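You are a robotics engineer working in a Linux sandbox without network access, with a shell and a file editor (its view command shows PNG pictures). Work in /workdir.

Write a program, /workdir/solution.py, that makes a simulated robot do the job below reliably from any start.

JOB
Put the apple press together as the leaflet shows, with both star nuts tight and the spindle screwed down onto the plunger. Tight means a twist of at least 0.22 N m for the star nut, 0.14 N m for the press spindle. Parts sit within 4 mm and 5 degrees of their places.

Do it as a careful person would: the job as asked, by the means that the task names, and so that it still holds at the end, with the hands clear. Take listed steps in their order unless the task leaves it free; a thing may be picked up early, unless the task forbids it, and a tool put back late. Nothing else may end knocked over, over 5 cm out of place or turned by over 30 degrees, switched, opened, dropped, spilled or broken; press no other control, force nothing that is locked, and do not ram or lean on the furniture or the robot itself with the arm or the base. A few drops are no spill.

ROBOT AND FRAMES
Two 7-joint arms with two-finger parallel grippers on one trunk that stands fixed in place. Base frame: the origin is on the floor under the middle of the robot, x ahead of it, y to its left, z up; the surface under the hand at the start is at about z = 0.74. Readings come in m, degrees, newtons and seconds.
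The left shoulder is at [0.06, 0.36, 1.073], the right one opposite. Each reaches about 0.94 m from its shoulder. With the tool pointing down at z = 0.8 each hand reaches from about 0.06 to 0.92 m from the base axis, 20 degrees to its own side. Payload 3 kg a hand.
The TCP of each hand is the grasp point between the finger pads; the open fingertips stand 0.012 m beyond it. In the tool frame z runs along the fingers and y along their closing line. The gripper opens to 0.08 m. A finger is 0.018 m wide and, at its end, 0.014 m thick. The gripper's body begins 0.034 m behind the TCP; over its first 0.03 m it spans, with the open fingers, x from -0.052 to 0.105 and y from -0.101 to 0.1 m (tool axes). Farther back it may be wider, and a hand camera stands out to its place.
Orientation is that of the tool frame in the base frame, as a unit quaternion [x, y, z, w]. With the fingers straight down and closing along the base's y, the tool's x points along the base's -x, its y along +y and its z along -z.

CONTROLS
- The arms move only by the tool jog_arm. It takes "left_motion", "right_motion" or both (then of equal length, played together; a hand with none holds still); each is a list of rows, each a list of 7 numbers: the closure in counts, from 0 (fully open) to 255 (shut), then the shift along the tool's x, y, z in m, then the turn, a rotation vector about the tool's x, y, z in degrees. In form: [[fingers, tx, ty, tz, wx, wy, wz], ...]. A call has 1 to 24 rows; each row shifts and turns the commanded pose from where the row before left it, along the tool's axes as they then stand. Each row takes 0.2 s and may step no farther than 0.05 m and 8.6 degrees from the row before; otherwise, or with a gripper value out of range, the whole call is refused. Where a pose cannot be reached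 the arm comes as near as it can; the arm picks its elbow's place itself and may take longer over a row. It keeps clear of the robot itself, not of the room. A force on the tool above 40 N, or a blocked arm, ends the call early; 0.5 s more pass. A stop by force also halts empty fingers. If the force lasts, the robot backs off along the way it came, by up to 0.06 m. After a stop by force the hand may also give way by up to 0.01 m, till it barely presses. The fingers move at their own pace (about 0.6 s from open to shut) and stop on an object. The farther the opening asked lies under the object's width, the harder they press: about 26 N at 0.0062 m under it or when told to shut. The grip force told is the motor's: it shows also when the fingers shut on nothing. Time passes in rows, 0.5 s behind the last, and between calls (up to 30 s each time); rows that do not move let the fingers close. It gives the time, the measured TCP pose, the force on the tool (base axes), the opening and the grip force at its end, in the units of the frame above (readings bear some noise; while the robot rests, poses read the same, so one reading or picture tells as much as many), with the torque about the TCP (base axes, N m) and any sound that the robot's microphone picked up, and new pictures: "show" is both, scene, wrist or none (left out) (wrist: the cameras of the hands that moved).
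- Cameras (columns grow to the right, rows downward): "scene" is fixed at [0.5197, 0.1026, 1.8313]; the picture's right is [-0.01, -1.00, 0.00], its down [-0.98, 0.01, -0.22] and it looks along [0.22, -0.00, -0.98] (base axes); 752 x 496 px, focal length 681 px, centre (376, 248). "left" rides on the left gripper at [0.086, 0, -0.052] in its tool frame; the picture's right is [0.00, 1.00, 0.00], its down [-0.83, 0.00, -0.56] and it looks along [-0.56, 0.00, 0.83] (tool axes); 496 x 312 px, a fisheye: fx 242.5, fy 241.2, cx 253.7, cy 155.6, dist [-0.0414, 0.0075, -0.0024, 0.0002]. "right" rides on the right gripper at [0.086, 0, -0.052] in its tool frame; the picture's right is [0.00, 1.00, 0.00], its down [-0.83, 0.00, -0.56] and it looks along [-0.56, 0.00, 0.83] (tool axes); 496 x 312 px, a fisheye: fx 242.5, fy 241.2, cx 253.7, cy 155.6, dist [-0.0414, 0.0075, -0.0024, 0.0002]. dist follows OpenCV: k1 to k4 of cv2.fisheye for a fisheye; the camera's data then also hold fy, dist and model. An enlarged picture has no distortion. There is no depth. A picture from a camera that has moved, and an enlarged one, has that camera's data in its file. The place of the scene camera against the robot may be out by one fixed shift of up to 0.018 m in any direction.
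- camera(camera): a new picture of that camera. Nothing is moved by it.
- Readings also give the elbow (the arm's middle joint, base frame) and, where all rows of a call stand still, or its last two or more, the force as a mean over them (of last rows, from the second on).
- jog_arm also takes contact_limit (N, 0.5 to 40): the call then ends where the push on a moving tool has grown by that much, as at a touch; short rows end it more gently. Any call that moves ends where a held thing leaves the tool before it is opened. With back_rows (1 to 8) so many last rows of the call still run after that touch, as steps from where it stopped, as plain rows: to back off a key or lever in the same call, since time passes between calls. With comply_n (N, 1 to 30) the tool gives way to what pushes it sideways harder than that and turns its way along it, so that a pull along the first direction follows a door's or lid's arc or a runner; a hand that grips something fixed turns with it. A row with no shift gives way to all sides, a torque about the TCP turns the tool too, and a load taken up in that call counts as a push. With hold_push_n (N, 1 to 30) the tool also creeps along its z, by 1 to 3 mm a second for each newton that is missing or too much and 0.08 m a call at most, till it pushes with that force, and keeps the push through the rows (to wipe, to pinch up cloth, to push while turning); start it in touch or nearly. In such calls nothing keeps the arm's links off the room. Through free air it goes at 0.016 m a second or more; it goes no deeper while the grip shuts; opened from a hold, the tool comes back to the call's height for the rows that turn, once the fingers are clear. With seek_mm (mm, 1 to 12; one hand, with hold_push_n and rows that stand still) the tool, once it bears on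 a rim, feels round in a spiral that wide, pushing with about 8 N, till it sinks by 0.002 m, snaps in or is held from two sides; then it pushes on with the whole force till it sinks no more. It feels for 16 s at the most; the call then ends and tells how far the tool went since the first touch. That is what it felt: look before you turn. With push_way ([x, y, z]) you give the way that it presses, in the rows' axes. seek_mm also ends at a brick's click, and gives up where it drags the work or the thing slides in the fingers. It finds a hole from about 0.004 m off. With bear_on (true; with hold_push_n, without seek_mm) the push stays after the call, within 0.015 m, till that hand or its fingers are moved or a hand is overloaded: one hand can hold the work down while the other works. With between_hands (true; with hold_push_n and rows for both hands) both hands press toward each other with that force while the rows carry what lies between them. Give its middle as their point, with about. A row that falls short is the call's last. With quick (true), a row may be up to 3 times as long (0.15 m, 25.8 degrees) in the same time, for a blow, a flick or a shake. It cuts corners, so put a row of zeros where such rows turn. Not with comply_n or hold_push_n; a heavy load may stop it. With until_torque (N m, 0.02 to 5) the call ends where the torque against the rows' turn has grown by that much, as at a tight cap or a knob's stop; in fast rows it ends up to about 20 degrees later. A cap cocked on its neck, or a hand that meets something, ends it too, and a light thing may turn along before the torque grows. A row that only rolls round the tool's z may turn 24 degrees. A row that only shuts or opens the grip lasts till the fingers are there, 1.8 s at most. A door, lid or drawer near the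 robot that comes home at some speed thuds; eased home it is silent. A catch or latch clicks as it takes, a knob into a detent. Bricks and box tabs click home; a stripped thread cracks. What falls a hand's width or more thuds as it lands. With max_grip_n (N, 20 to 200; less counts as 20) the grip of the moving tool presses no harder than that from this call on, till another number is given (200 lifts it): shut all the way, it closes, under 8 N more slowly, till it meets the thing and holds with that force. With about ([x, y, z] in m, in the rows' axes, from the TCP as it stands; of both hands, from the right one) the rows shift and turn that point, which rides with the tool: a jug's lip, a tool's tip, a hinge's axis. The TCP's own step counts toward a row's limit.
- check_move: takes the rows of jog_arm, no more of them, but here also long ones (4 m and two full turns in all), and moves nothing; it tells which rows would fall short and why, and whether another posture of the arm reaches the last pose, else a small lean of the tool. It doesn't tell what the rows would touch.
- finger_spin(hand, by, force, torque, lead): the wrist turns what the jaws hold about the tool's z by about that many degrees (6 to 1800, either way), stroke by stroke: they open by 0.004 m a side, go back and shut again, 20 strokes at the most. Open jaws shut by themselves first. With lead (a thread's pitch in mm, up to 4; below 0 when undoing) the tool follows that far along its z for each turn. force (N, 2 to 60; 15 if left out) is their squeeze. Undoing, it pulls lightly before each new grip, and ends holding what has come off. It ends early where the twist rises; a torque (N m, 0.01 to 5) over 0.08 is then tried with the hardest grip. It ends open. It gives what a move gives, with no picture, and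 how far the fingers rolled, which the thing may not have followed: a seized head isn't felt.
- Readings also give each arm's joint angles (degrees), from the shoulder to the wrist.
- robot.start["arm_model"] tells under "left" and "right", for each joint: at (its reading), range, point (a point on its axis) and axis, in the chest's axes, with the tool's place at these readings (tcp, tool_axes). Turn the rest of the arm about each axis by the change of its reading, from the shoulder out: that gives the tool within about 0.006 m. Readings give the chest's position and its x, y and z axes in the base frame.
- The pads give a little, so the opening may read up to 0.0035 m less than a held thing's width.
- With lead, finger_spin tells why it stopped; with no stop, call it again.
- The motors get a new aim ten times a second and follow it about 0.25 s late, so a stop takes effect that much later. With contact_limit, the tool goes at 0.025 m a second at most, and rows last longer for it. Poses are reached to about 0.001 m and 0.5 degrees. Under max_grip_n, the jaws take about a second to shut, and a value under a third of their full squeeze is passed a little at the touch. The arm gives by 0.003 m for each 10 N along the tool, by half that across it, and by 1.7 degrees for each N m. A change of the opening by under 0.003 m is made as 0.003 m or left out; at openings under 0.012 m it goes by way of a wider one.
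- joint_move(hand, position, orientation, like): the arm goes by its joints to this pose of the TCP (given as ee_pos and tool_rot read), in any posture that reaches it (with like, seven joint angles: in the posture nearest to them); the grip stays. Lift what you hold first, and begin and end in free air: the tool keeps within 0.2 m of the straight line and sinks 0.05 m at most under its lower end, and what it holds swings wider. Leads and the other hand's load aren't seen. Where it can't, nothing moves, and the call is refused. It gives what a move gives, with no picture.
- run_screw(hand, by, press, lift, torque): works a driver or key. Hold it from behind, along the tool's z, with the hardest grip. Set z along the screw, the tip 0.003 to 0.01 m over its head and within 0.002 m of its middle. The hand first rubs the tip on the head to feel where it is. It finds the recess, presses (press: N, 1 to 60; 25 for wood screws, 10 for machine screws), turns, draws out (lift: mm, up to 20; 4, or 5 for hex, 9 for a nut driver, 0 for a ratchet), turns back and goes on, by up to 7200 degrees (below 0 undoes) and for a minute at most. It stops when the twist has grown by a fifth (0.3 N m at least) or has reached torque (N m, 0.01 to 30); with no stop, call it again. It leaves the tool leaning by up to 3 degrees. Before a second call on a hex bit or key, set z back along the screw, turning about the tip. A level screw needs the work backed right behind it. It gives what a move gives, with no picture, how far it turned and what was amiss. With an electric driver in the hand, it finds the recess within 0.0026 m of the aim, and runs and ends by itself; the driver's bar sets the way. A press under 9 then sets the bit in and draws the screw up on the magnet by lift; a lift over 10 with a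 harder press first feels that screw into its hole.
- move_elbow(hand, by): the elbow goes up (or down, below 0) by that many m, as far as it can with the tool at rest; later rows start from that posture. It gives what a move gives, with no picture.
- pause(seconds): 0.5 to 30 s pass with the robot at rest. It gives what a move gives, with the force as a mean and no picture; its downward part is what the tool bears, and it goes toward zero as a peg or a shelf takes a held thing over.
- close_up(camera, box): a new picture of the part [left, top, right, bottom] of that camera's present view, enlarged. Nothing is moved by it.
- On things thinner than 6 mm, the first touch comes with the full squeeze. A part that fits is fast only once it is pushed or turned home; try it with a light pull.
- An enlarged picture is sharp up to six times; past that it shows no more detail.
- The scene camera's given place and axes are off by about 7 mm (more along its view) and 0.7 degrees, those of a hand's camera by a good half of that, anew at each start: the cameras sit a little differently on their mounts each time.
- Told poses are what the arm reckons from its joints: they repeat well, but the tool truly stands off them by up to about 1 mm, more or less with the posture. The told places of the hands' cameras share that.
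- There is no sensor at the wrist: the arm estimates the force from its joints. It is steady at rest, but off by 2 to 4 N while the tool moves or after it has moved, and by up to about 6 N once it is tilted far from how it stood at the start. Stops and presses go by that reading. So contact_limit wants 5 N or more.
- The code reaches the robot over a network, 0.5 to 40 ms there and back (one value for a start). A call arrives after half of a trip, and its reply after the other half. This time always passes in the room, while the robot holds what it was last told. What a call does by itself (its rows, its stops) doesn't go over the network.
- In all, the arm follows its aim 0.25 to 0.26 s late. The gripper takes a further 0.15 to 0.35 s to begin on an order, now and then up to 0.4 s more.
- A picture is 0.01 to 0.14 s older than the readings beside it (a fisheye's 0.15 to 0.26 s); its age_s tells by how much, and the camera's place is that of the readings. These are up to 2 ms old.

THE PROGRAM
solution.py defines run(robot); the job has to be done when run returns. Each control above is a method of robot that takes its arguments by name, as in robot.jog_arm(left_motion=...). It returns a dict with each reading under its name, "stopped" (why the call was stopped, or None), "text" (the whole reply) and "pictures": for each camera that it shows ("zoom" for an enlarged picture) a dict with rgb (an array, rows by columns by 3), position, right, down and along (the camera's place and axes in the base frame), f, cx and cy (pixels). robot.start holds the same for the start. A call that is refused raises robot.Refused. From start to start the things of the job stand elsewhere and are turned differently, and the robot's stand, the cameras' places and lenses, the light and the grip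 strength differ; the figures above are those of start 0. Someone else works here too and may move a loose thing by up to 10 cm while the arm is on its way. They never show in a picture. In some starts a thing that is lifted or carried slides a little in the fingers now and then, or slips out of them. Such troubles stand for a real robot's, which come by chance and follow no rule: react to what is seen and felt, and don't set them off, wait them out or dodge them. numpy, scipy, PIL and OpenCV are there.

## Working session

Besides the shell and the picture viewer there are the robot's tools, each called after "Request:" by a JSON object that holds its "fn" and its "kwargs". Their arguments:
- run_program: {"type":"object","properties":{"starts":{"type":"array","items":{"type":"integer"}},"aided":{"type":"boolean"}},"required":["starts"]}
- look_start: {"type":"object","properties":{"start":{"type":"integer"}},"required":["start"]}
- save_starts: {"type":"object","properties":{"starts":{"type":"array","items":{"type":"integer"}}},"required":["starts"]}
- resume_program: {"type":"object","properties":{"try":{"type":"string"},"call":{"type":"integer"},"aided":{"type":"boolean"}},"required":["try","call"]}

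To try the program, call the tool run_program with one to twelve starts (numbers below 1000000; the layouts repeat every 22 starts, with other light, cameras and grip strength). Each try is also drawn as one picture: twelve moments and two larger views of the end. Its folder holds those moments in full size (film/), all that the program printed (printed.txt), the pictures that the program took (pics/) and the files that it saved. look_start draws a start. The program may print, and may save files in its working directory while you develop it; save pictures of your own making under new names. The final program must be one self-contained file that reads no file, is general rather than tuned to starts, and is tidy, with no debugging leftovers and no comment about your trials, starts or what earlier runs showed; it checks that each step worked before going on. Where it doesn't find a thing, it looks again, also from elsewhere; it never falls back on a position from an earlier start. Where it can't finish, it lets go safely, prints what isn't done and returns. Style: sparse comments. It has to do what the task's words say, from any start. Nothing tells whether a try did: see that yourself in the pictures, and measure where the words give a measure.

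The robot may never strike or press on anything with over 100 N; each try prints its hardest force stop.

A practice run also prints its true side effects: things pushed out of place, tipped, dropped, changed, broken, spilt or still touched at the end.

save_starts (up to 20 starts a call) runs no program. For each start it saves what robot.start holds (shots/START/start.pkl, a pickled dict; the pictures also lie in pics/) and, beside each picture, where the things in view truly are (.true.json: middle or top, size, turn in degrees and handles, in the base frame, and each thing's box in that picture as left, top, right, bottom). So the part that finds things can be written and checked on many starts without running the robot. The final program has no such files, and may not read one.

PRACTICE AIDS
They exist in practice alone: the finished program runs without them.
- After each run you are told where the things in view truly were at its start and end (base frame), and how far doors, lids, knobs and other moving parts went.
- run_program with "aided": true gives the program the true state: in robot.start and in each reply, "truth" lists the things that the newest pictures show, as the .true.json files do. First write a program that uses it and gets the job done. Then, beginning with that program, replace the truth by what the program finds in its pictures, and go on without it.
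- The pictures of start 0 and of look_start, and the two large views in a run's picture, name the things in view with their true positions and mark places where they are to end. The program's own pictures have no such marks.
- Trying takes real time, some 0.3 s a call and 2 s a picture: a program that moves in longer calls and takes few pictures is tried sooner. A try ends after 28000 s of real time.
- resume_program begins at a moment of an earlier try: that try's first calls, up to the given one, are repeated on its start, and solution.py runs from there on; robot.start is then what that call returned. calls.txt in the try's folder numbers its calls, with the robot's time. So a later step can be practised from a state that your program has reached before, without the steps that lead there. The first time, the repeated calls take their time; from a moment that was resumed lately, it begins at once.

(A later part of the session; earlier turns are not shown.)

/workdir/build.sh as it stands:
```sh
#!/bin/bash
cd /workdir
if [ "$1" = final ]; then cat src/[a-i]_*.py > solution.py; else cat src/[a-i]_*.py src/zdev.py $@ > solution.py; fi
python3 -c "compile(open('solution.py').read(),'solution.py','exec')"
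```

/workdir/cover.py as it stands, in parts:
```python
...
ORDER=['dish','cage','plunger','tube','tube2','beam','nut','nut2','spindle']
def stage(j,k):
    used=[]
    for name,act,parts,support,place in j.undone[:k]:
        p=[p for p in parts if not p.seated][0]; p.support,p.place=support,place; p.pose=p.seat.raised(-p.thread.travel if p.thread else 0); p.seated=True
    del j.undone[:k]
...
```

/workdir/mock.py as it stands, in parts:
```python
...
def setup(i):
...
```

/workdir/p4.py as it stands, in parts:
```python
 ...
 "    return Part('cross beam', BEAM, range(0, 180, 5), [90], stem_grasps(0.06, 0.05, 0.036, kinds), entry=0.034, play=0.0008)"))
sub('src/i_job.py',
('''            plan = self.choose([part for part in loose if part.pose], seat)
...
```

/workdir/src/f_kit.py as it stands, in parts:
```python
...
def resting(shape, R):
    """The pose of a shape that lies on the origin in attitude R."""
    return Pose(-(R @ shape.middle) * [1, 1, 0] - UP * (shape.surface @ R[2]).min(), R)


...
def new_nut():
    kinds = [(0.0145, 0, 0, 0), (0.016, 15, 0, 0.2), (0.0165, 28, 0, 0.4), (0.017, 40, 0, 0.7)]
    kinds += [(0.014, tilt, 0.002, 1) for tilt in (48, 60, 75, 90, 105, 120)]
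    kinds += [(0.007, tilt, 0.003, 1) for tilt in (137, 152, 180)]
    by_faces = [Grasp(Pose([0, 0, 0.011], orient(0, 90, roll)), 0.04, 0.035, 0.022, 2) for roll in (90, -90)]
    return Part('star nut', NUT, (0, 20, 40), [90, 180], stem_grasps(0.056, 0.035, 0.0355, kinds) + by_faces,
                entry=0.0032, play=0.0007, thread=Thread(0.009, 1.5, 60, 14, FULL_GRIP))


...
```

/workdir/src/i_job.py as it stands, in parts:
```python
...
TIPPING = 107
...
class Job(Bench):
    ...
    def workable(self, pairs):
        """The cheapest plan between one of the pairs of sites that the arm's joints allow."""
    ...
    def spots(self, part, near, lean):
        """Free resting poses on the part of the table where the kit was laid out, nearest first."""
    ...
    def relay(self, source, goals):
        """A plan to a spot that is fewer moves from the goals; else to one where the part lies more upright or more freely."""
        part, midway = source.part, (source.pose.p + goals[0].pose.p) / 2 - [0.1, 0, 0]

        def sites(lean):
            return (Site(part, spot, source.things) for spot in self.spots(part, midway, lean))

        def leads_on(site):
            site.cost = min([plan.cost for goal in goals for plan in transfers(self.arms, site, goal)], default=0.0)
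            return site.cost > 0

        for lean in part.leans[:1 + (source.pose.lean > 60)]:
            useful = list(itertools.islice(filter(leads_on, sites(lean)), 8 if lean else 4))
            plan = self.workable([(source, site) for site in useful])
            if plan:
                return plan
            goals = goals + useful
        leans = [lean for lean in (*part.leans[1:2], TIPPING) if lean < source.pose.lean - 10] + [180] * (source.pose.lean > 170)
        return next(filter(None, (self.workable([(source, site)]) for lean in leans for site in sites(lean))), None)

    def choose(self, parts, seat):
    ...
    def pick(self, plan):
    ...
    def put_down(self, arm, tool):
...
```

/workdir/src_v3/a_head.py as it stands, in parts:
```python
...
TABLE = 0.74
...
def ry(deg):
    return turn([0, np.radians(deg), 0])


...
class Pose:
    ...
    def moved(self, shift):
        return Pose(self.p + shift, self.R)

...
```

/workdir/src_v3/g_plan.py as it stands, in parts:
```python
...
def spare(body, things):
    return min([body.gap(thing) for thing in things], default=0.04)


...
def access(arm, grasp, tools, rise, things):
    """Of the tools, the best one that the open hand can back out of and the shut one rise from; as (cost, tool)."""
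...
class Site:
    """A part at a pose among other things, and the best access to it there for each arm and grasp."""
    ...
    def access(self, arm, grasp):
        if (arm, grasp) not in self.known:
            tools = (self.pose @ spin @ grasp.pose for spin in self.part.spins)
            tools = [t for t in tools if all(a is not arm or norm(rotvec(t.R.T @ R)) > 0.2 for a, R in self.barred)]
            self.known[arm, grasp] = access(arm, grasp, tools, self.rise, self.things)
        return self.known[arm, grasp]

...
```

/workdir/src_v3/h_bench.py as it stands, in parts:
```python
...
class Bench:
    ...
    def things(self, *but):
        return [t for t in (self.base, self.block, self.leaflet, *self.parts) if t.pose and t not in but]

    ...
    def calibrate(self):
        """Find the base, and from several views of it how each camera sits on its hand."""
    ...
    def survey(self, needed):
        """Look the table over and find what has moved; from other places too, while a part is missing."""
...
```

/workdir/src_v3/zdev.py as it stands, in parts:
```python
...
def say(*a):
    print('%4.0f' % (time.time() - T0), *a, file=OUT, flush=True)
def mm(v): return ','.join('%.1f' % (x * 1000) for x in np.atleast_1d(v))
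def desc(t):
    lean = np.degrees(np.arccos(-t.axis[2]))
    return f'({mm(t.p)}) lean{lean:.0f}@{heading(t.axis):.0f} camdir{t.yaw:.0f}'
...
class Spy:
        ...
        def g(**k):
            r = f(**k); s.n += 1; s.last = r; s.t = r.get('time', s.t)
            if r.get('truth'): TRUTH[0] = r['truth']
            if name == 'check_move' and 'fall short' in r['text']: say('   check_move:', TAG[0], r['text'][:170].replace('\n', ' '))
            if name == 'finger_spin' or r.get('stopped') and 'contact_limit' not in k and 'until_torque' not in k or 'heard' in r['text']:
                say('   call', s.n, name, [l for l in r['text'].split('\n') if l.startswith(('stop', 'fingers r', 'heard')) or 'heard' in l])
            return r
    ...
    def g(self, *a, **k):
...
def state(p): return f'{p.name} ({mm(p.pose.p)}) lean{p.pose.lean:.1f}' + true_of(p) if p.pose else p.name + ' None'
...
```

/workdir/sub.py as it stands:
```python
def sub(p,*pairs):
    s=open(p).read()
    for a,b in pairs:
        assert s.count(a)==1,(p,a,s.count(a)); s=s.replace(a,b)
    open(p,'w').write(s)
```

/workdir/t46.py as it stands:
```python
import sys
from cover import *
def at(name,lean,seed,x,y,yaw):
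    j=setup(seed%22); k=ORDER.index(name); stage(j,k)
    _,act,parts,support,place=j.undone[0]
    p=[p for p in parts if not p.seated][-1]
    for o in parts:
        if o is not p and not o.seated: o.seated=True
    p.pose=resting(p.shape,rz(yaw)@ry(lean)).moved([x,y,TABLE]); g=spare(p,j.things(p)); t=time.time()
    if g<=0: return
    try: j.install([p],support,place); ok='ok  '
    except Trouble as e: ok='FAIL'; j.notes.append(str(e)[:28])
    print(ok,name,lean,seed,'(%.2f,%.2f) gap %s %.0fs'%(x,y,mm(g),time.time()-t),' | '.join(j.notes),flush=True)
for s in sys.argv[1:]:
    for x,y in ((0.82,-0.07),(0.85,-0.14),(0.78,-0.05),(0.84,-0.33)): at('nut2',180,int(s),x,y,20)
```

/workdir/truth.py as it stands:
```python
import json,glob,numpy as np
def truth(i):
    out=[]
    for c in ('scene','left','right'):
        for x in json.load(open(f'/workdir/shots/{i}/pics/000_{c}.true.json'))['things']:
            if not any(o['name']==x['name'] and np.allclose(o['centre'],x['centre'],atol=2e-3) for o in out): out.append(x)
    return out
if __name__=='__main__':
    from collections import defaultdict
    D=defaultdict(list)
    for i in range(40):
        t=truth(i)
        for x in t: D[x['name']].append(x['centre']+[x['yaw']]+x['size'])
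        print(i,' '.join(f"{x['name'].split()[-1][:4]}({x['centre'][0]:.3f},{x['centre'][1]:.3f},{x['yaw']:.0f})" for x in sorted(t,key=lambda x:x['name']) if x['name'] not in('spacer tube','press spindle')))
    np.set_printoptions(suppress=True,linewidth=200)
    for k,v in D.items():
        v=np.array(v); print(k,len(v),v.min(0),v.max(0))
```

```bash
cd /workdir && python3 - <<'EOF'
from sub import sub
sub('src/i_job.py',
("""        leans = [lean for lean in (*part.leans[1:2], TIPPING) if lean < source.pose.lean - 10] + [180] * (source.pose.lean > 170)
""","""        leans = [lean for lean in (*part.leans[1:2], TIPPING) if lean < source.pose.lean - 10]
        leans += [180] if source.pose.lean > 170 else []
"""))
EOF
export OMP_NUM_THREADS=1; (timeout 540 python3 t46.py 1 3 > c1.txt 2>&1) & (timeout 540 python3 t46.py 13 15 > c2.txt 2>&1); wait; cat c1.txt c2.txt | cut -c1-220
```

```text
FAIL nut2 180 1 (0.82,-0.07) gap 19 7s no way to bring the star nut
FAIL nut2 180 1 (0.78,-0.05) gap 19 7s no way to bring the star nut
ok   nut2 180 1 (0.84,-0.33) gap 16 6s r nut:r20 3.4 b49/-9 RELAY682,-148 lean107 | r nut:r10 2.7 b87/0
FAIL nut2 180 3 (0.82,-0.07) gap 2 7s no way to bring the star nut
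FAIL nut2 180 3 (0.78,-0.05) gap 19 7s no way to bring the star nut
ok   nut2 180 3 (0.84,-0.33) gap 4 7s r nut:r20 3.7 b49/-8 RELAY688,-152 lean107 | r nut:r12 3.0 b61/3
FAIL nut2 180 13 (0.82,-0.07) gap 26 7s no way to bring the star nut
FAIL nut2 180 13 (0.78,-0.05) gap 19 7s no way to bring the star nut
FAIL nut2 180 15 (0.82,-0.07) gap 4 7s no way to bring the star nut
FAIL nut2 180 15 (0.78,-0.05) gap 19 7s no way to bring the star nut
ok   nut2 180 15 (0.84,-0.33) gap 26 8s r nut:r20 3.3 b49/-10 RELAY681,-158 lean107 | r nut:r12 2.8 b59/4
```

```bash
cd /workdir && sed -i 's/for tilt in (137, 152, 180)\]/for tilt in (137, 152, 166, 180)]/' src/f_kit.py && export OMP_NUM_THREADS=1; (timeout 540 python3 t46.py 1 3 > c1.txt 2>&1) & (timeout 540 python3 t46.py 13 15 > c2.txt 2>&1); wait; cat c1.txt c2.txt | cut -c1-220
```

```text
FAIL nut2 180 1 (0.82,-0.07) gap 19 8s no way to bring the star nut
FAIL nut2 180 1 (0.78,-0.05) gap 19 7s no way to bring the star nut
ok   nut2 180 1 (0.84,-0.33) gap 16 7s r nut:r20 3.4 b49/-9 RELAY682,-148 lean107 | r nut:r10 2.7 b87/0
FAIL nut2 180 3 (0.82,-0.07) gap 2 8s no way to bring the star nut
FAIL nut2 180 3 (0.78,-0.05) gap 19 7s no way to bring the star nut
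ok   nut2 180 3 (0.84,-0.33) gap 4 8s r nut:r20 3.7 b49/-8 RELAY688,-152 lean107 | r nut:r12 3.0 b61/3
FAIL nut2 180 13 (0.82,-0.07) gap 26 8s no way to bring the star nut
FAIL nut2 180 13 (0.78,-0.05) gap 19 7s no way to bring the star nut
FAIL nut2 180 15 (0.82,-0.07) gap 4 8s no way to bring the star nut
FAIL nut2 180 15 (0.78,-0.05) gap 19 8s no way to bring the star nut
ok   nut2 180 15 (0.84,-0.33) gap 26 9s r nut:r20 3.3 b49/-10 RELAY681,-158 lean107 | r nut:r12 2.8 b59/4
```

```bash
cd /workdir && cat > t47.py <<'EOF'
from cover import *
import collections
cnt=collections.Counter(); ex=[]
for seed in range(120):
    rng=random.Random(seed); j=setup(seed%22); stage(j,ORDER.index('nut2'))
    p=[p for p in j.undone[0][2] if not p.seated][-1]
    while True:
        x,y=rng.uniform(0.62,0.88),rng.uniform(-0.3,0.26)
        p.pose=resting(p.shape,ry(180)).moved([x,y,TABLE])
        if spare(p,j.things(p))>0: break
    src=Site(p,p.pose,j.things(p))
    ok=sorted({round(180-g.pose.lean) for g in p.grasps for a in j.arms if 180-g.pose.lean>130 and src.access(a,g)[1]})
    cnt[tuple(ok)]+=1
    if ok and 137 not in ok: ex.append((seed,round(x,2),round(y,2),ok))
print(cnt); print(ex)
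EOF
OMP_NUM_THREADS=1 timeout 500 python3 t47.py
```

```text
Counter({(137, 152, 166, 180): 79, (): 25, (137, 152, 166): 10, (137, 152): 3, (152, 166): 1, (180,): 1, (152, 166, 180): 1})
[(16, 0.71, -0.03, [152, 166]), (37, 0.78, -0.09, [180]), (48, 0.76, -0.23, [152, 166, 180])]
```

```bash
cd /workdir && cp src_v3/i_job.py src/i_job.py && sed -i 's/for tilt in (137, 152, 166, 180)\]/for tilt in (137, 152, 180)]/' src/f_kit.py && diff -r src_v3 src; cat src/zdrop.py src/ztube.py src/zdev.py; cat q.sh
```

```text
diff -r src_v3/f_kit.py src/f_kit.py
112c112,113
<     return Part('star nut', NUT, (0, 20, 40), [90, 180], stem_grasps(0.056, 0.035, 0.0355, kinds),
---
>     by_faces = [Grasp(Pose([0, 0, 0.011], orient(0, 90, roll)), 0.04, 0.035, 0.022, 2) for roll in (90, -90)]
>     return Part('star nut', NUT, (0, 20, 40), [90, 180], stem_grasps(0.056, 0.035, 0.0355, kinds) + by_faces,


# ---- dev only: lets parts fall on the way, to exercise the recoveries
import random
DROPPED = set()
_follow2 = Arm.follow
def follow2(self, poses, **o):
    part = self.load
    if part and TAG[0] == 'travel' and id(part) not in DROPPED and len(poses) > 5:
        DROPPED.add(id(part))
        rng = random.Random(int(part.pose.p[1] * 1e6))
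        if rng.random() < CHANCE.get(part.name, 0):
            k = max(1, int(len(poses) * rng.uniform(*SPAN)) - 3)
            if k > 18: _follow2(self, poses[:k - 10]); poses, k = poses[k - 10:], 10
            rows = self.rows(poses[:k + 3])[self.side + '_motion']
            for r in rows[k:]: r[0] = int(np.clip(255 * (1 - (self.width + 0.008) / OPEN), 0, 255))
            rows += [[rows[-1][0], 0, 0, 0, 0, 0, 0]]
            self.robot.jog_arm(**{self.side + '_motion': rows})
            self.read(self.robot.jog_arm(**{self.side + '_motion': [[255, 0, 0, 0, 0, 0, 0]] * 4}))
            self.aim, self.shift = poses[:k + 3][-1], None
            t = [t for t in TRUTH[0] if t['name'] == NAMES[part.name]]
            say(f'## DROP {part.name} at {k}/{len(poses)} from {mm((self.pose @ self.grip).p)} w {mm(self.width)} ->', [(mm(x['centre']), x['tilt']) for x in t])
            self.carry()
            return _follow2(self, poses[k + 3:] or poses[-1:], **o)
    return _follow2(self, poses, **o)
Arm.follow = follow2
SPAN = (0.05, 0.8)
CHANCE = {'juice dish': 0.4, 'cage': 0.7, 'plunger': 0.7, 'spacer tube': 0.2, 'cross beam': 0.6, 'star nut': 0.35, 'spindle': 0.6}
SPAN = (0.2, 0.5)
CHANCE = {'spacer tube': 1}
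_J = Job.__init__
def _jinit(self, robot):
    _J(self, robot); self.undone = self.undone[3:5]
Job.__init__ = _jinit
ATTEMPTS = 4


# ======================= development hooks (not part of the final program)
import pickle, time, sys, traceback
np.set_printoptions(precision=1, suppress=True, linewidth=200)
LOG, TAG, T0, ROBOT, JOB = [], [''], time.time(), [None], [None]
NAMES = {'juice dish': 'juice dish', 'cage': 'slatted cage', 'plunger': 'press plunger', 'spacer tube': 'spacer tube', 'cross beam': 'cross beam', 'star nut': 'star nut', 'spindle': 'press spindle', 'peg block': 'peg block', 'base': 'apple press base'}
OUT = open('dev.txt', 'w')
def say(*a):
    print('%4.0f' % (time.time() - T0), *a, file=OUT, flush=True)
def mm(v): return ','.join('%.1f' % (x * 1000) for x in np.atleast_1d(v))
def desc(t):
    lean = np.degrees(np.arccos(-t.axis[2]))
    return f'({mm(t.p)}) lean{lean:.0f}@{heading(t.axis):.0f} camdir{t.yaw:.0f}'
TRUTH = [[]]; OLD = [None]
class Spy:
    def __init__(s, robot): s.r = robot; s.start = robot.start; s.Refused = robot.Refused; s.n = 0; s.t = 0
    def __getattr__(s, name):
        f = getattr(s.r, name)
        def g(**k):
            r = f(**k); s.n += 1; s.last = r; s.t = r.get('time', s.t)
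            if r.get('truth'): TRUTH[0] = r['truth']
            if name == 'check_move' and 'fall short' in r['text']: say('   check_move:', TAG[0], r['text'][:170].replace('\n', ' '))
            if name == 'finger_spin' or r.get('stopped') and 'contact_limit' not in k and 'until_torque' not in k or 'heard' in r['text']:
                say('   call', s.n, name, [l for l in r['text'].split('\n') if l.startswith(('stop', 'fingers r', 'heard')) or 'heard' in l])
            return r
        return g
def true_of(part):
    c = [t for t in TRUTH[0] if t['name'] == NAMES.get(getattr(part, 'name', ''))]
    if not c or not part.pose: return ''
    t = min(c, key=lambda t: norm(np.array(t['centre']) - part.middle))
    return f" | true-est {mm(np.array(t['centre']) - part.middle)} tilt {t['tilt']}"
def pose_of(t): return t.pose and (t.pose.p, t.pose.R)
_V = View.__init__
def _init(self, picture, tool, width, mount, shift, screens=()):
    _V(self, picture, tool, width, mount, shift, screens)
    job = JOB[0]; self.n = len(LOG)
    LOG.append(dict(tag=TAG[0], pic=picture, p=tool.p, R=tool.R, w=width, hand='left' if mount is job.arms[0].mount else 'right', mount=mount, call=ROBOT[0].n,
                    other=[(s.pose.p, s.pose.R) for s in screens[:1]], arms=[(a.pose.p, a.pose.R, a.width) for a in job.arms], truth=TRUTH[0],
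                    things=[(getattr(t, 'name', 'leaflet'), pose_of(t)) for t in (job.base, job.block, job.leaflet, *job.parts)]))
View.__init__ = _init
QUAL = []
_fit = fit
def fit(views, thing, *a, **k):
    q = _fit(views, thing, *a, **k); QUAL.append(q); return q
def hook(cls, name, after=None, before=None):
    f = getattr(cls, name)
    def g(self, *a, **k):
        old = TAG[0]; TAG[0] = name; t = time.time(); n0 = len(QUAL); v0 = len(LOG)
        if before: before(self, *a, **k)
        try:
            r = f(self, *a, **k)
        except (Trouble, GiveUp) as e:
            if not getattr(e, 'said', 0): say(f'!! {name}: {e}', 'q', np.round(QUAL[n0:][-6:], 2).tolist(), f'call {ROBOT[0].n} view {len(LOG) - 1}'); e.said = 1
            raise
        finally:
            TAG[0] = old
        if after:
            s = after(self, r, *a, **k)
            if s is not None: say(name, s, 'q' + ','.join('%.2f' % q for q in QUAL[n0:][-7:]) if QUAL[n0:] and name not in ('survey', 'calibrate', 'find', 'best_fit', 'examine', 'install', 'pick') else '', f'[{time.time() - t:.0f}s c{ROBOT[0].n} v{len(LOG) - 1}]')
        return r
    setattr(cls, name, g)
def state(p): return f'{p.name} ({mm(p.pose.p)}) lean{p.pose.lean:.1f}' + true_of(p) if p.pose else p.name + ' None'
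hook(Bench, 'calibrate', lambda s, r: f'{mm(s.base.pose.p)} yaw {s.base.pose.yaw:.2f} q{QUAL[-1]:.2f} L {mm(s.arms[0].mount)} R {mm(s.arms[1].mount)}')
hook(Bench, 'find', lambda s, r, p, *v: state(p))
hook(Bench, 'best_fit', lambda s, r, p, seeds, *v, **k: f'{p.name} seeds {len(seeds)} -> {r[0]:.2f}' + (f' ({mm(r[1].at(p.shape.middle))}) lean{r[1].lean:.0f}' if r[1] else ''))
hook(Bench, 'examine', lambda s, r, p: state(p))
hook(Bench, 'find_leaflet', lambda s, r, v: s.leaflet.pose and mm(s.leaflet.pose.p))
hook(Bench, 'refresh', lambda s, r, v, p: None if p.pose else p.name + ' LOST')
hook(Bench, 'survey')
hook(Bench, 'watch', lambda s, arm, *a, **k: arm.side + desc(arm.pose))
hook(Bench, 'measure', lambda s, r, arm, views, *a: state(arm.load) + f' slid {mm(r)} shifts ' + ' '.join(mm(v.shift) for v in views[:2]))
hook(Job, 'choose', lambda s, r, ps, seat: f'{r.source.part.name} {r.arm.side} grasp{r.source.part.grasps.index(r.grasp)} cost {r.cost:.2f} pick{desc(r.pick)} place{desc(r.place)}' + (f' RELAY lean{r.target.pose.lean:.0f}' if norm((r.target.pose.p - seat.p)[:2]) > 0.001 else ''))
hook(Job, 'spot_check', lambda s, r, arm, p: state(p) + f' off {mm(r)}')
hook(Arm, 'unwind', lambda s, r: f'{s.side} {np.round(s.joints).tolist()} off {mm(s.pose.p - s.aim.p)}', lambda s: say('   wound', s.side, np.round(s.joints).tolist())); hook(Job, 'workable'); hook(Job, 'come_to'); hook(Job, 'insert'); hook(Job, 'install', lambda s, r, *a: r.name); hook(Job, 'fasten'); hook(Job, 'recover'); hook(Bench, 'travel')
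hook(Job, 'topple', lambda s, r, b: '## toppled ' + str([(mm(t['centre']), t['tilt']) for t in TRUTH[0] if t['name'] == 'cross beam'])); hook(Job, 'set_aside', lambda s, r, arm: desc(arm.pose)); hook(Job, 'let_go', lambda s, r, arm: desc(arm.pose))
hook(Job, 'pick', lambda s, r, plan: f'w {mm(plan.arm.width)} J {np.round(plan.arm.joints).tolist()}')
hook(Job, 'lower', lambda s, r, arm, goal, *a: f'at {mm(arm.pose.p - goal.p)} stopped {bool(arm.stopped)} F {ROBOT[0].last.get(arm.side + "_ft_force")} J {np.round(arm.joints).astype(int).tolist()} b{arm.bend(arm.pose):.0f}')
hook(Job, 'inspect', lambda s, r, p, *a: state(p) + f' off {mm(p.pose.p - p.seat.p)}')
hook(Job, 'follow_thread', lambda s, r, arm, p, *a: state(p) + f' yaw {p.pose.yaw:.1f} tool {mm(arm.pose.p)}')
hook(Bench, 'follow_base', lambda s, r, v: None if s.base.pose is OLD[0] else f'## base moved by {mm(s.base.pose.p - OLD[0].p)} yaw {s.base.pose.yaw - OLD[0].yaw:.1f}', lambda s, v: OLD.__setitem__(0, s.base.pose))
hook(Arm, 'wrench', lambda s, r, *a: str(np.round(a)) + str([(t['name'][-4:], mm(t['centre'][:2]), t['yaw']) for t in TRUTH[0] if t['name'] == 'apple press base' or norm(np.array(t['centre'][:2]) - s.pose.p[:2]) < 0.01 and t['centre'][2] > 0.91]))
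_follow = Arm.follow
def follow(self, poses, **o):
    r = _follow(self, poses, **o)
    if not r and (norm(self.pose.p - self.aim.p) > 0.005 or norm(rotvec(self.pose.R.T @ self.aim.R)) > 0.02):
        say('   off aim', TAG[0], self.side, mm(self.pose.p - self.aim.p), np.degrees(rotvec(self.pose.R @ self.aim.R.T)), 'n', len(poses), 'c', ROBOT[0].n, ROBOT[0].last.get(self.side + '_joint angles'), [l[:150] for l in ROBOT[0].last['text'].split('\n') if 'short' in l or 'reach' in l])
    return r
Arm.follow = follow
_B = Bench.__init__
def _binit(self, robot): JOB[0] = self; _B(self, robot)
Bench.__init__ = _binit
_run = run
def run(robot):
    ROBOT[0] = Spy(robot)
    try:
        _run(ROBOT[0])
    except Exception:
        say(traceback.format_exc()); print(traceback.format_exc()[-700:])
    finally:
        say('END undone', [u[0] for u in JOB[0].undone], 'calls', ROBOT[0].n, 'views', len(LOG), 'robot time', ROBOT[0].t)
        for l in LOG: l['pic'] = {**l['pic'], 'rgb': cv2.imencode('.jpg', l['pic']['rgb'], [cv2.IMWRITE_JPEG_QUALITY, 97])[1]}
        pickle.dump(LOG, open('log.pkl', 'wb'))
#!/bin/bash
cd /workdir/runs; grep -E "!!|##|END|RELAY|check_move|examine|LOST|stopped in|Error|wrench F${2:+|$2}" $1*/dev.txt | sed -E 's/^[0-9]+_start//; s/\/dev.txt//; s/true-est/t-e/' | grep -v -E "examine star nut \([0-9.,-]+\) lean0.*v(1|2)[0-9]\]" | cut -c1-190
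```

```bash
cd /workdir && cat > src/znut.py <<'EOF'


# ---- dev only: lays a nut on its side and moves it by its faces
def _assemble(self):
    self.calibrate()
    nut = self.nuts[0]
    self.survey([nut])
    every = nut.grasps
    for lean, grasps, near in ((90, every[:-2], [0.62, -0.15, TABLE]), (90, every[-2:], [0.64, 0.0, TABLE]), (90, every[-2:], [0.62, -0.2, TABLE])):
        if not nut.pose: self.survey([nut])
        nut.grasps = grasps
        source = Site(nut, nut.pose, self.things(nut))
        plan = next(filter(None, (self.workable([(source, Site(nut, s, source.things))]) for s in self.spots(nut, np.array(near), lean))), None)
        say('## plan', plan and (every.index(plan.grasp), plan.cost, desc(plan.pick), desc(plan.place)), state(nut))
        self.pick(plan); say('## picked', state(nut), mm(plan.arm.width))
        self.put_down(plan.arm, plan.place)
    self.survey([nut]); say('## end', state(nut))
Job.assemble = _assemble
EOF
./build.sh src/znut.py
```

```text
(no output)
```

Request:
{"fn": "run_program", "kwargs": {"starts": [3,8], "aided": true}}

```text
start 3: the program ran to its end; ended at 125 s after 86 calls; force stops 0; side effects: none; picture: runs/052_start3/film.png
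truly, at the start (base frame, m): juice dish middle [0.623, 0.341, 0.755], turned -94.0 degrees; slatted cage middle [0.839, 0.506, 0.782], turned -88.0 degrees; press plunger middle [0.787, 0.341, 0.798], turned -105.0 degrees; spacer tube middle [0.813, -0.123, 0.851], turned -94.0 degrees; spacer tube middle [0.809, -0.188, 0.851], turned -94.0 degrees; cross beam middle [0.627, -0.103, 0.755], turned -91.0 degrees; star nut middle [0.709, -0.089, 0.751], turned -75.0 degrees; star nut middle [0.695, -0.175, 0.751], turned -93.0 degrees; press spindle middle [0.804, -0.273, 0.792], turned -94.0 degrees; peg block middle [0.808, -0.198, 0.78], turned -94.0 degrees; apple press base middle [0.77, 0.11, 0.832], turned -90.0 degrees
truly, at the end (base frame, m): juice dish middle [0.623, 0.341, 0.755], turned -94.0 degrees; slatted cage middle [0.839, 0.506, 0.782], turned -88.0 degrees; press plunger middle [0.787, 0.341, 0.798], turned -105.0 degrees; spacer tube middle [0.813, -0.123, 0.851], turned -94.0 degrees; spacer tube middle [0.809, -0.188, 0.851], turned -94.0 degrees; cross beam middle [0.627, -0.103, 0.755], turned -91.0 degrees; star nut middle [0.709, -0.089, 0.751], turned -75.0 degrees; star nut middle [0.695, -0.175, 0.751], turned -93.0 degrees; press spindle middle [0.804, -0.273, 0.792], turned -94.0 degrees; peg block middle [0.808, -0.198, 0.78], turned -94.0 degrees; apple press base middle [0.77, 0.11, 0.832], turned -90.0 degrees
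Traceback (most recent call last):
  File "solution.py", line 1904, in run
    _run(ROBOT[0])
    ~~~~^^^^^^^^^^
  File "solution.py", line 1802, in run
    job.assemble()
    ~~~~~~~~~~~~^^
  File "solution.py", line 1925, in _assemble
    self.pick(plan); say('## picked', state(nut), mm(plan.arm.width))
    ~~~~~~~~~^^^^^^
  File "solution.py", line 1859, in g
    r = f(self, *a, **k)
  File "solution.py", line 1565, in pick
    arm, part, grasp = plan.arm, plan.source.part, plan.grasp
                       ^^^^^^^^
AttributeError: 'NoneType' object has no attribute 'arm'

start 8: the program ran to its end; ended at 121 s after 86 calls; force stops 0; side effects: none; picture: runs/052_start8/film.png
truly, at the start (base frame, m): juice dish middle [0.629, 0.343, 0.755], turned -87.0 degrees; slatted cage middle [0.764, 0.522, 0.782], turned -81.0 degrees; press plunger middle [0.82, 0.377, 0.798], turned -91.0 degrees; spacer tube middle [0.797, -0.15, 0.851], turned -86.0 degrees; spacer tube middle [0.802, -0.214, 0.851], turned -86.0 degrees; cross beam middle [0.638, -0.209, 0.755], turned -84.0 degrees; star nut middle [0.722, -0.112, 0.751], turned -102.0 degrees; star nut middle [0.709, -0.209, 0.751], turned -82.0 degrees; press spindle middle [0.809, -0.299, 0.792], turned -86.0 degrees; peg block middle [0.803, -0.224, 0.78], turned -86.0 degrees; apple press base middle [0.77, 0.11, 0.832], turned -90.0 degrees
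truly, at the end (base frame, m): juice dish middle [0.629, 0.343, 0.755], turned -87.0 degrees; slatted cage middle [0.764, 0.522, 0.782], turned -81.0 degrees; press plunger middle [0.82, 0.377, 0.798], turned -91.0 degrees; spacer tube middle [0.797, -0.15, 0.851], turned -86.0 degrees; spacer tube middle [0.802, -0.214, 0.851], turned -86.0 degrees; cross beam middle [0.638, -0.209, 0.755], turned -84.0 degrees; star nut middle [0.722, -0.112, 0.751], turned -102.0 degrees; star nut middle [0.709, -0.209, 0.751], turned -82.0 degrees; press spindle middle [0.809, -0.299, 0.792], turned -86.0 degrees; peg block middle [0.803, -0.224, 0.78], turned -86.0 degrees; apple press base middle [0.77, 0.11, 0.832], turned -90.0 degrees
Traceback (most recent call last):
  File "solution.py", line 1904, in run
    _run(ROBOT[0])
    ~~~~^^^^^^^^^^
  File "solution.py", line 1802, in run
    job.assemble()
    ~~~~~~~~~~~~^^
  File "solution.py", line 1925, in _assemble
    self.pick(plan); say('## picked', state(nut), mm(plan.arm.width))
    ~~~~~~~~~^^^^^^
  File "solution.py", line 1859, in g
    r = f(self, *a, **k)
  File "solution.py", line 1565, in pick
    arm, part, grasp = plan.arm, plan.source.part, plan.grasp
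                       ^^^^^^^^
AttributeError: 'NoneType' object has no attribute 'arm'
```

```bash
cd /workdir && cat > t48.py <<'EOF'
from mock import *
for st in (3,8,5):
    j=setup(st); nut=j.nuts[0]; every=nut.grasps; nut.grasps=every[:-2]
    for lean in (85,80,75,70):
        source=Site(nut,nut.pose,j.things(nut))
        plan=next(filter(None,(j.workable([(source,Site(nut,s,source.things))]) for s in j.spots(nut,np.array([0.6,-0.02,TABLE]),lean))),None)
        print(st,lean,plan and (every.index(plan.grasp),round(plan.cost,1),desc(plan.pick),desc(plan.place)))
EOF
OMP_NUM_THREADS=1 timeout 500 python3 t48.py
```

```text
3 85 None
3 80 None
3 75 None
3 70 None
8 85 None
8 80 None
8 75 (4, np.float64(2.2), 'lean28@-42 cam138', 'lean47@-150 cam-150')
8 70 (4, np.float64(2.0), 'lean28@-42 cam138', 'lean42@-150 cam-150')
5 85 None
5 80 None
5 75 None
5 70 (7, np.float64(2.6), 'lean40@-29 cam-29', 'lean30@-90 cam90')
```

```bash
cd /workdir && sed -i 's/((90, every\[:-2\], \[0.62, -0.15, TABLE\])/((70, every[:-2], [0.6, -0.02, TABLE])/; s/\[0.64, 0.0, TABLE\]/[0.64, 0.12, TABLE]/; s/\[0.62, -0.2, TABLE\]/[0.62, 0.0, TABLE]/' src/znut.py && grep -n "for lean" src/znut.py && ./build.sh src/znut.py
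```

```text
9:    for lean, grasps, near in ((70, every[:-2], [0.6, -0.02, TABLE]), (90, every[-2:], [0.64, 0.12, TABLE]), (90, every[-2:], [0.62, 0.0, TABLE])):
```

Request:
{"fn": "run_program", "kwargs": {"starts": [8,5], "aided": true}}

```text
start 8: the program ran to its end; ended at 121 s after 86 calls; force stops 0; side effects: none; picture: runs/053_start8/film.png
truly, at the start (base frame, m): juice dish middle [0.629, 0.343, 0.755], turned -87.0 degrees; slatted cage middle [0.764, 0.522, 0.782], turned -81.0 degrees; press plunger middle [0.82, 0.377, 0.798], turned -91.0 degrees; spacer tube middle [0.797, -0.15, 0.851], turned -86.0 degrees; spacer tube middle [0.802, -0.214, 0.851], turned -86.0 degrees; cross beam middle [0.638, -0.209, 0.755], turned -84.0 degrees; star nut middle [0.722, -0.112, 0.751], turned -102.0 degrees; star nut middle [0.709, -0.209, 0.751], turned -82.0 degrees; press spindle middle [0.809, -0.299, 0.792], turned -86.0 degrees; peg block middle [0.803, -0.224, 0.78], turned -86.0 degrees; apple press base middle [0.77, 0.11, 0.832], turned -90.0 degrees
truly, at the end (base frame, m): juice dish middle [0.629, 0.343, 0.755], turned -87.0 degrees; slatted cage middle [0.764, 0.522, 0.782], turned -81.0 degrees; press plunger middle [0.82, 0.377, 0.798], turned -91.0 degrees; spacer tube middle [0.797, -0.15, 0.851], turned -86.0 degrees; spacer tube middle [0.802, -0.214, 0.851], turned -86.0 degrees; cross beam middle [0.638, -0.209, 0.755], turned -84.0 degrees; star nut middle [0.722, -0.112, 0.751], turned -102.0 degrees; star nut middle [0.709, -0.209, 0.751], turned -82.0 degrees; press spindle middle [0.809, -0.299, 0.792], turned -86.0 degrees; peg block middle [0.803, -0.224, 0.78], turned -86.0 degrees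; apple press base middle [0.77, 0.11, 0.832], turned -90.0 degrees
Traceback (most recent call last):
  File "solution.py", line 1904, in run
    _run(ROBOT[0])
    ~~~~^^^^^^^^^^
  File "solution.py", line 1802, in run
    job.assemble()
    ~~~~~~~~~~~~^^
  File "solution.py", line 1925, in _assemble
    self.pick(plan); say('## picked', state(nut), mm(plan.arm.width))
    ~~~~~~~~~^^^^^^
  File "solution.py", line 1859, in g
    r = f(self, *a, **k)
  File "solution.py", line 1565, in pick
    arm, part, grasp = plan.arm, plan.source.part, plan.grasp
                       ^^^^^^^^
AttributeError: 'NoneType' object has no attribute 'arm'

start 5: the program ran to its end; ended at 123 s after 87 calls; force stops 0; side effects: none; picture: runs/053_start5/film.png
truly, at the start (base frame, m): juice dish middle [0.659, 0.337, 0.755], turned -85.0 degrees; slatted cage middle [0.788, 0.511, 0.782], turned -80.0 degrees; press plunger middle [0.853, 0.326, 0.798], turned -107.0 degrees; spacer tube middle [0.804, -0.094, 0.851], turned -84.0 degrees; spacer tube middle [0.811, -0.159, 0.851], turned -84.0 degrees; cross beam middle [0.595, -0.146, 0.755], turned -74.0 degrees; star nut middle [0.699, -0.138, 0.751], turned -119.0 degrees; star nut middle [0.69, -0.204, 0.751], turned -95.0 degrees; press spindle middle [0.82, -0.243, 0.792], turned -84.0 degrees; apple press base middle [0.77, 0.11, 0.832], turned -90.0 degrees
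truly, at the end (base frame, m): juice dish middle [0.659, 0.337, 0.755], turned -85.0 degrees; slatted cage middle [0.788, 0.511, 0.782], turned -80.0 degrees; press plunger middle [0.853, 0.326, 0.798], turned -107.0 degrees; spacer tube middle [0.804, -0.094, 0.851], turned -84.0 degrees; spacer tube middle [0.811, -0.159, 0.851], turned -84.0 degrees; cross beam middle [0.595, -0.146, 0.755], turned -74.0 degrees; star nut middle [0.699, -0.138, 0.751], turned -119.0 degrees; star nut middle [0.69, -0.204, 0.751], turned -95.0 degrees; press spindle middle [0.82, -0.243, 0.792], turned -84.0 degrees; peg block middle [0.812, -0.169, 0.78], turned -84.0 degrees; apple press base middle [0.77, 0.11, 0.832], turned -90.0 degrees
Traceback (most recent call last):
  File "solution.py", line 1904, in run
    _run(ROBOT[0])
    ~~~~^^^^^^^^^^
  File "solution.py", line 1802, in run
    job.assemble()
    ~~~~~~~~~~~~^^
  File "solution.py", line 1925, in _assemble
    self.pick(plan); say('## picked', state(nut), mm(plan.arm.width))
    ~~~~~~~~~^^^^^^
  File "solution.py", line 1859, in g
    r = f(self, *a, **k)
  File "solution.py", line 1565, in pick
    arm, part, grasp = plan.arm, plan.source.part, plan.grasp
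                       ^^^^^^^^
AttributeError: 'NoneType' object has no attribute 'arm'
```

```bash
cd /workdir && ./q.sh 053 "measure|spot_check|lower"
```

```text
5:  85 ## plan None star nut (690.8,-203.2,740.0) lean0.0 | t-e -0.7,-0.8,0.2 tilt 0
5:    self.pick(plan); say('## picked', state(nut), mm(plan.arm.width))
5:AttributeError: 'NoneType' object has no attribute 'arm'
5:  85 END undone ['dish on the base', 'cage in the dish', 'plunger in the cage', 'spacer tube on its rod', 'spacer tube on its rod', 'cross beam on the tubes', 'star nut tight', 'star nut t
8:  81 ## plan None star nut (708.9,-207.9,740.0) lean0.0 | t-e 0.1,-1.1,0.2 tilt 0
8:    self.pick(plan); say('## picked', state(nut), mm(plan.arm.width))
8:AttributeError: 'NoneType' object has no attribute 'arm'
8:  81 END undone ['dish on the base', 'cage in the dish', 'plunger in the cage', 'spacer tube on its rod', 'spacer tube on its rod', 'cross beam on the tubes', 'star nut tight', 'star nut t
```

```bash
cd /workdir && sed -i 's/    nut = self.nuts\[0\]/    self.survey(self.nuts); nut = max(self.nuts, key=lambda n: n.pose.p[1])/; /^    self.survey(\[nut\])$/d' src/znut.py && ./build.sh src/znut.py
```

```text
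(no output)
```

Request:
{"fn": "run_program", "kwargs": {"starts": [8,5], "aided": true}}

```text
start 8: the program ran to its end; ended at 317 s after 230 calls; force stops 0; side effects: none; picture: runs/054_start8/film.png
truly, at the start (base frame, m): juice dish middle [0.629, 0.343, 0.755], turned -87.0 degrees; slatted cage middle [0.764, 0.522, 0.782], turned -81.0 degrees; press plunger middle [0.82, 0.377, 0.798], turned -91.0 degrees; spacer tube middle [0.797, -0.15, 0.851], turned -86.0 degrees; spacer tube middle [0.802, -0.214, 0.851], turned -86.0 degrees; cross beam middle [0.638, -0.209, 0.755], turned -84.0 degrees; star nut middle [0.722, -0.112, 0.751], turned -102.0 degrees; star nut middle [0.709, -0.209, 0.751], turned -82.0 degrees; press spindle middle [0.809, -0.299, 0.792], turned -86.0 degrees; peg block middle [0.803, -0.224, 0.78], turned -86.0 degrees; apple press base middle [0.77, 0.11, 0.832], turned -90.0 degrees
truly, at the end (base frame, m): juice dish middle [0.629, 0.343, 0.755], turned -87.0 degrees; slatted cage middle [0.764, 0.522, 0.782], turned -81.0 degrees; press plunger middle [0.82, 0.377, 0.798], turned -91.0 degrees; spacer tube middle [0.797, -0.15, 0.851], turned -86.0 degrees; spacer tube middle [0.802, -0.214, 0.851], turned -86.0 degrees; cross beam middle [0.638, -0.209, 0.755], turned -84.0 degrees; star nut middle [0.63, -0.05, 0.758], turned 90.0 degrees; star nut middle [0.709, -0.209, 0.751], turned -82.0 degrees; press spindle middle [0.809, -0.299, 0.792], turned -86.0 degrees

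start 5: the program ran to its end; ended at 344 s after 246 calls; force stops 0; side effects: none; picture: runs/054_start5/film.png
truly, at the start (base frame, m): juice dish middle [0.659, 0.337, 0.755], turned -85.0 degrees; slatted cage middle [0.788, 0.511, 0.782], turned -80.0 degrees; press plunger middle [0.853, 0.326, 0.798], turned -107.0 degrees; spacer tube middle [0.804, -0.094, 0.851], turned -84.0 degrees; spacer tube middle [0.811, -0.159, 0.851], turned -84.0 degrees; cross beam middle [0.595, -0.146, 0.755], turned -74.0 degrees; star nut middle [0.699, -0.138, 0.751], turned -119.0 degrees; star nut middle [0.69, -0.204, 0.751], turned -95.0 degrees; press spindle middle [0.82, -0.243, 0.792], turned -84.0 degrees; apple press base middle [0.77, 0.11, 0.832], turned -90.0 degrees
truly, at the end (base frame, m): juice dish middle [0.659, 0.337, 0.755], turned -85.0 degrees; slatted cage middle [0.788, 0.511, 0.782], turned -80.0 degrees; press plunger middle [0.853, 0.326, 0.798], turned -107.0 degrees; spacer tube middle [0.804, -0.094, 0.851], turned -84.0 degrees; spacer tube middle [0.811, -0.159, 0.851], turned -84.0 degrees; cross beam middle [0.595, -0.146, 0.755], turned -74.0 degrees; star nut middle [0.625, -0.013, 0.758], turned -90.0 degrees; star nut middle [0.69, -0.204, 0.751], turned -95.0 degrees; press spindle middle [0.82, -0.243, 0.792], turned -84.0 degrees
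```

```bash
cd /workdir && ./q.sh 054 "measure|spot_check|lower"
```

```text
5:  82 ## plan (7, np.float64(2.6239708253501464), '(699.5,-137.5,757.0) lean40@-29 camdir-29', '(623.9,-5.8,759.0) lean30@-90 camdir90') star nut (699.5,-137.5,740.0) lean0.0 | t-e -0.5,-0.
5:  87 spot_check star nut (700.7,-137.4,740.5) lean0.0 | t-e -1.7,-0.6,-0.3 tilt 0 off 1.3 q0.47 [1s c95 v20]
5:  89 spot_check star nut (700.8,-137.6,741.1) lean0.0 | t-e -1.8,-0.4,-0.9 tilt 0 off 0.6 q0.55 [1s c99 v21]
5:  91 measure star nut (701.9,-136.4,770.7) lean0.2 | t-e -1.9,-0.6,-0.5 tilt 0 slid 1.3 shifts 0.0,0.0,0.0 q0.66 [0s c104 v22]
5:  91 ## picked star nut (701.9,-136.4,770.7) lean0.2 | t-e -1.9,-0.6,-0.5 tilt 0 35.7
5: 100 lower at 0.7,0.2,1.3 stopped True F [1.7, 0.2, 2.5] J [-5, 55, 36, 106, -2, 17, -73] b13  [4s c111 v22]
5: 119 examine star nut (621.7,-13.1,759.9) lean90.0 | t-e -0.6,-0.7,-1.9 tilt 90  [10s c135 v28]
5: 124 ## plan (26, np.float64(2.044470222762028), '(621.6,-2.1,759.9) lean0@-90 camdir-180', '(624.1,104.1,756.2) lean0@0 camdir90') star nut (621.7,-13.1,759.9) lean90.0 | t-e -0.6,-0.7,-1
5: 127 spot_check star nut (621.5,-14.2,759.9) lean90.0 | t-e -0.3,0.4,-1.8 tilt 90 off 1.1 q0.52 [1s c145 v29]
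5: 129 spot_check star nut (620.7,-14.8,759.2) lean90.1 | t-e 0.3,1.0,-1.2 tilt 90 off 1.0 q0.50 [1s c149 v30]
5: 134 measure star nut (621.7,-15.4,788.4) lean90.6 | t-e 0.1,0.6,-0.3 tilt 90 slid 1.6 shifts 0.0,0.0,0.0 q0.49,0.35,0.50,0.28,0.51,0.44,0.47 [0s c155 v31]
5: 134 ## picked star nut (621.7,-15.4,788.4) lean90.6 | t-e 0.1,0.6,-0.3 tilt 90 21.7
5: 144 lower at 0.6,-0.4,2.2 stopped True F [-0.1, -0.5, 2.0] J [-5, 47, 30, 107, -38, 36, -41] b30  [6s c161 v31]
5: 162 examine star nut (613.8,119.7,758.9) lean89.2 | t-e -0.6,-0.8,-1.1 tilt 90  [10s c187 v37]
5: 167 ## plan (26, np.float64(2.3730565912216264), '(624.8,119.8,759.1) lean1@1 camdir91', '(624.1,-11.6,756.2) lean15@-90 camdir90') star nut (613.8,119.7,758.9) lean89.2 | t-e -0.6,-0.8,-
5: 170 spot_check star nut (613.3,119.8,758.6) lean89.2 | t-e -0.1,-0.9,-0.8 tilt 90 off 0.6 q0.51 [1s c199 v38]
5: 172 spot_check star nut (613.4,119.3,757.7) lean89.2 | t-e -0.2,-0.4,0.1 tilt 90 off 1.1 q0.52 [1s c203 v39]
5: 176 measure star nut (612.7,120.0,788.2) lean89.7 | t-e 0.5,-1.0,-0.3 tilt 89 slid 0.4 shifts 0.0,0.0,0.0 q0.49,0.35,0.34,0.45,0.49,0.47,0.41 [0s c209 v40]
5: 176 ## picked star nut (612.7,120.0,788.2) lean89.7 | t-e 0.5,-1.0,-0.3 tilt 89 21.7
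5: 185 lower at 1.0,-0.2,1.5 stopped True F [0.3, -0.8, 2.6] J [8, 51, 24, 101, -12, 26, -56] b25  [6s c215 v40]
5: 202 examine star nut (613.9,-12.4,756.2) lean89.5 | t-e 0.3,-0.6,1.7 tilt 90  [9s c241 v46]
5: 202 ## end star nut (613.9,-12.4,756.2) lean89.5 | t-e 0.3,-0.6,1.7 tilt 90
5: 207 END undone ['dish on the base', 'cage in the dish', 'plunger in the cage', 'spacer tube on its rod', 'spacer tube on its rod', 'cross beam on the tubes', 'star nut tight', 'star nut t
8:  75 ## plan (4, np.float64(2.0006270006748976), '(722.1,-110.3,756.5) lean28@-43 camdir137', '(594.1,-15.4,758.8) lean42@-150 camdir-150') star nut (722.1,-110.3,740.0) lean0.1 | t-e -0.1
8:  78 spot_check star nut (722.4,-110.5,739.7) lean0.1 | t-e -0.4,-1.5,0.5 tilt 0 off 0.5 q0.49 [1s c93 v20]
8:  80 spot_check star nut (722.9,-111.0,739.3) lean0.1 | t-e -0.9,-1.0,0.9 tilt 0 off 0.8 q0.58 [1s c97 v21]
8:  86 measure star nut (723.8,-111.9,768.9) lean0.4 | t-e -1.7,-0.1,1.3 tilt 0 slid 1.5 shifts 0.0,0.0,0.0 q0.45,0.33,0.29,0.23,0.40,0.42,0.33 [0s c103 v22]
8:  86 ## picked star nut (723.8,-111.9,768.9) lean0.4 | t-e -1.7,-0.1,1.3 tilt 0 35.3
8: 101 lower at -0.2,-1.1,0.4 stopped True F [-1.7, 0.9, -2.1] J [22, 59, 5, 75, 31, 75, 40] b73  [4s c110 v22]
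8: 120 examine star nut (587.5,-18.9,755.9) lean89.3 | t-e 0.2,-1.5,1.9 tilt 90  [10s c134 v28]
8: 122 ## plan (26, np.float64(2.0006654981165855), '(597.0,-13.4,756.1) lean1@30 camdir120', '(629.2,101.0,756.2) lean0@0 camdir90') star nut (587.5,-18.9,755.9) lean89.3 | t-e 0.2,-1.5,1.9
8: 124 spot_check star nut (588.2,-19.6,756.7) lean89.3 | t-e -0.6,-0.7,1.1 tilt 90 off 1.3 q0.60 [1s c141 v29]
8: 126 spot_check star nut (587.4,-19.4,756.7) lean89.3 | t-e -0.1,-0.5,1.2 tilt 90 off 0.6 q0.54 [1s c145 v30]
8: 131 measure star nut (586.9,-18.0,788.4) lean90.2 | t-e 0.6,-2.3,-0.3 tilt 89 slid 2.5 shifts 0.0,0.0,0.0 q0.51,0.42,0.50,0.45,0.39,0.39,0.42 [0s c150 v31]
8: 131 ## picked star nut (586.9,-18.0,788.4) lean90.2 | t-e 0.6,-2.3,-0.3 tilt 89 21.7
8: 139 lower at 0.8,0.3,2.1 stopped True F [0.2, -1.4, -0.5] J [15, 42, 10, 108, -12, 31, -58] b30  [5s c156 v31]
8: 156 examine star nut (618.8,100.6,756.1) lean88.6 | t-e 0.4,-1.6,1.6 tilt 90  [9s c180 v37]
8: 159 ## plan (26, np.float64(2.000424334872544), '(629.8,100.6,756.4) lean1@0 camdir90', '(629.2,-18.1,756.2) lean0@0 camdir90') star nut (618.8,100.6,756.1) lean88.6 | t-e 0.4,-1.6,1.6 ti
8: 161 spot_check star nut (619.2,99.7,756.9) lean88.7 | t-e 0.1,-0.6,0.9 tilt 90 off 1.4 q0.51 [1s c187 v38]
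8: 163 spot_check star nut (618.6,100.4,757.0) lean88.7 | t-e 0.6,-0.9,0.7 tilt 90 off 0.7 q0.52 [1s c191 v39]
8: 167 measure star nut (619.7,102.1,788.0) lean89.9 | t-e 0.5,-2.9,-0.0 tilt 90 slid 2.1 shifts 0.0,0.0,0.0 q0.54,0.52,0.46,0.48,0.50,0.44,0.53 [0s c196 v40]
8: 167 ## picked star nut (619.7,102.1,788.0) lean89.9 | t-e 0.5,-2.9,-0.0 tilt 90 21.7
8: 175 lower at 1.2,-0.1,1.6 stopped True F [-2.0, -0.8, 0.5] J [30, 50, 4, 92, -5, 38, -54] b38  [6s c202 v40]
8: 196 examine star nut (619.4,-48.8,758.8) lean89.3 | t-e -0.2,-1.2,-0.9 tilt 90  [10s c226 v46]
8: 196 ## end star nut (619.4,-48.8,758.8) lean89.3 | t-e -0.2,-1.2,-0.9 tilt 90
8: 200 END undone ['dish on the base', 'cage in the dish', 'plunger in the cage', 'spacer tube on its rod', 'spacer tube on its rod', 'cross beam on the tubes', 'star nut tight', 'star nut t
```

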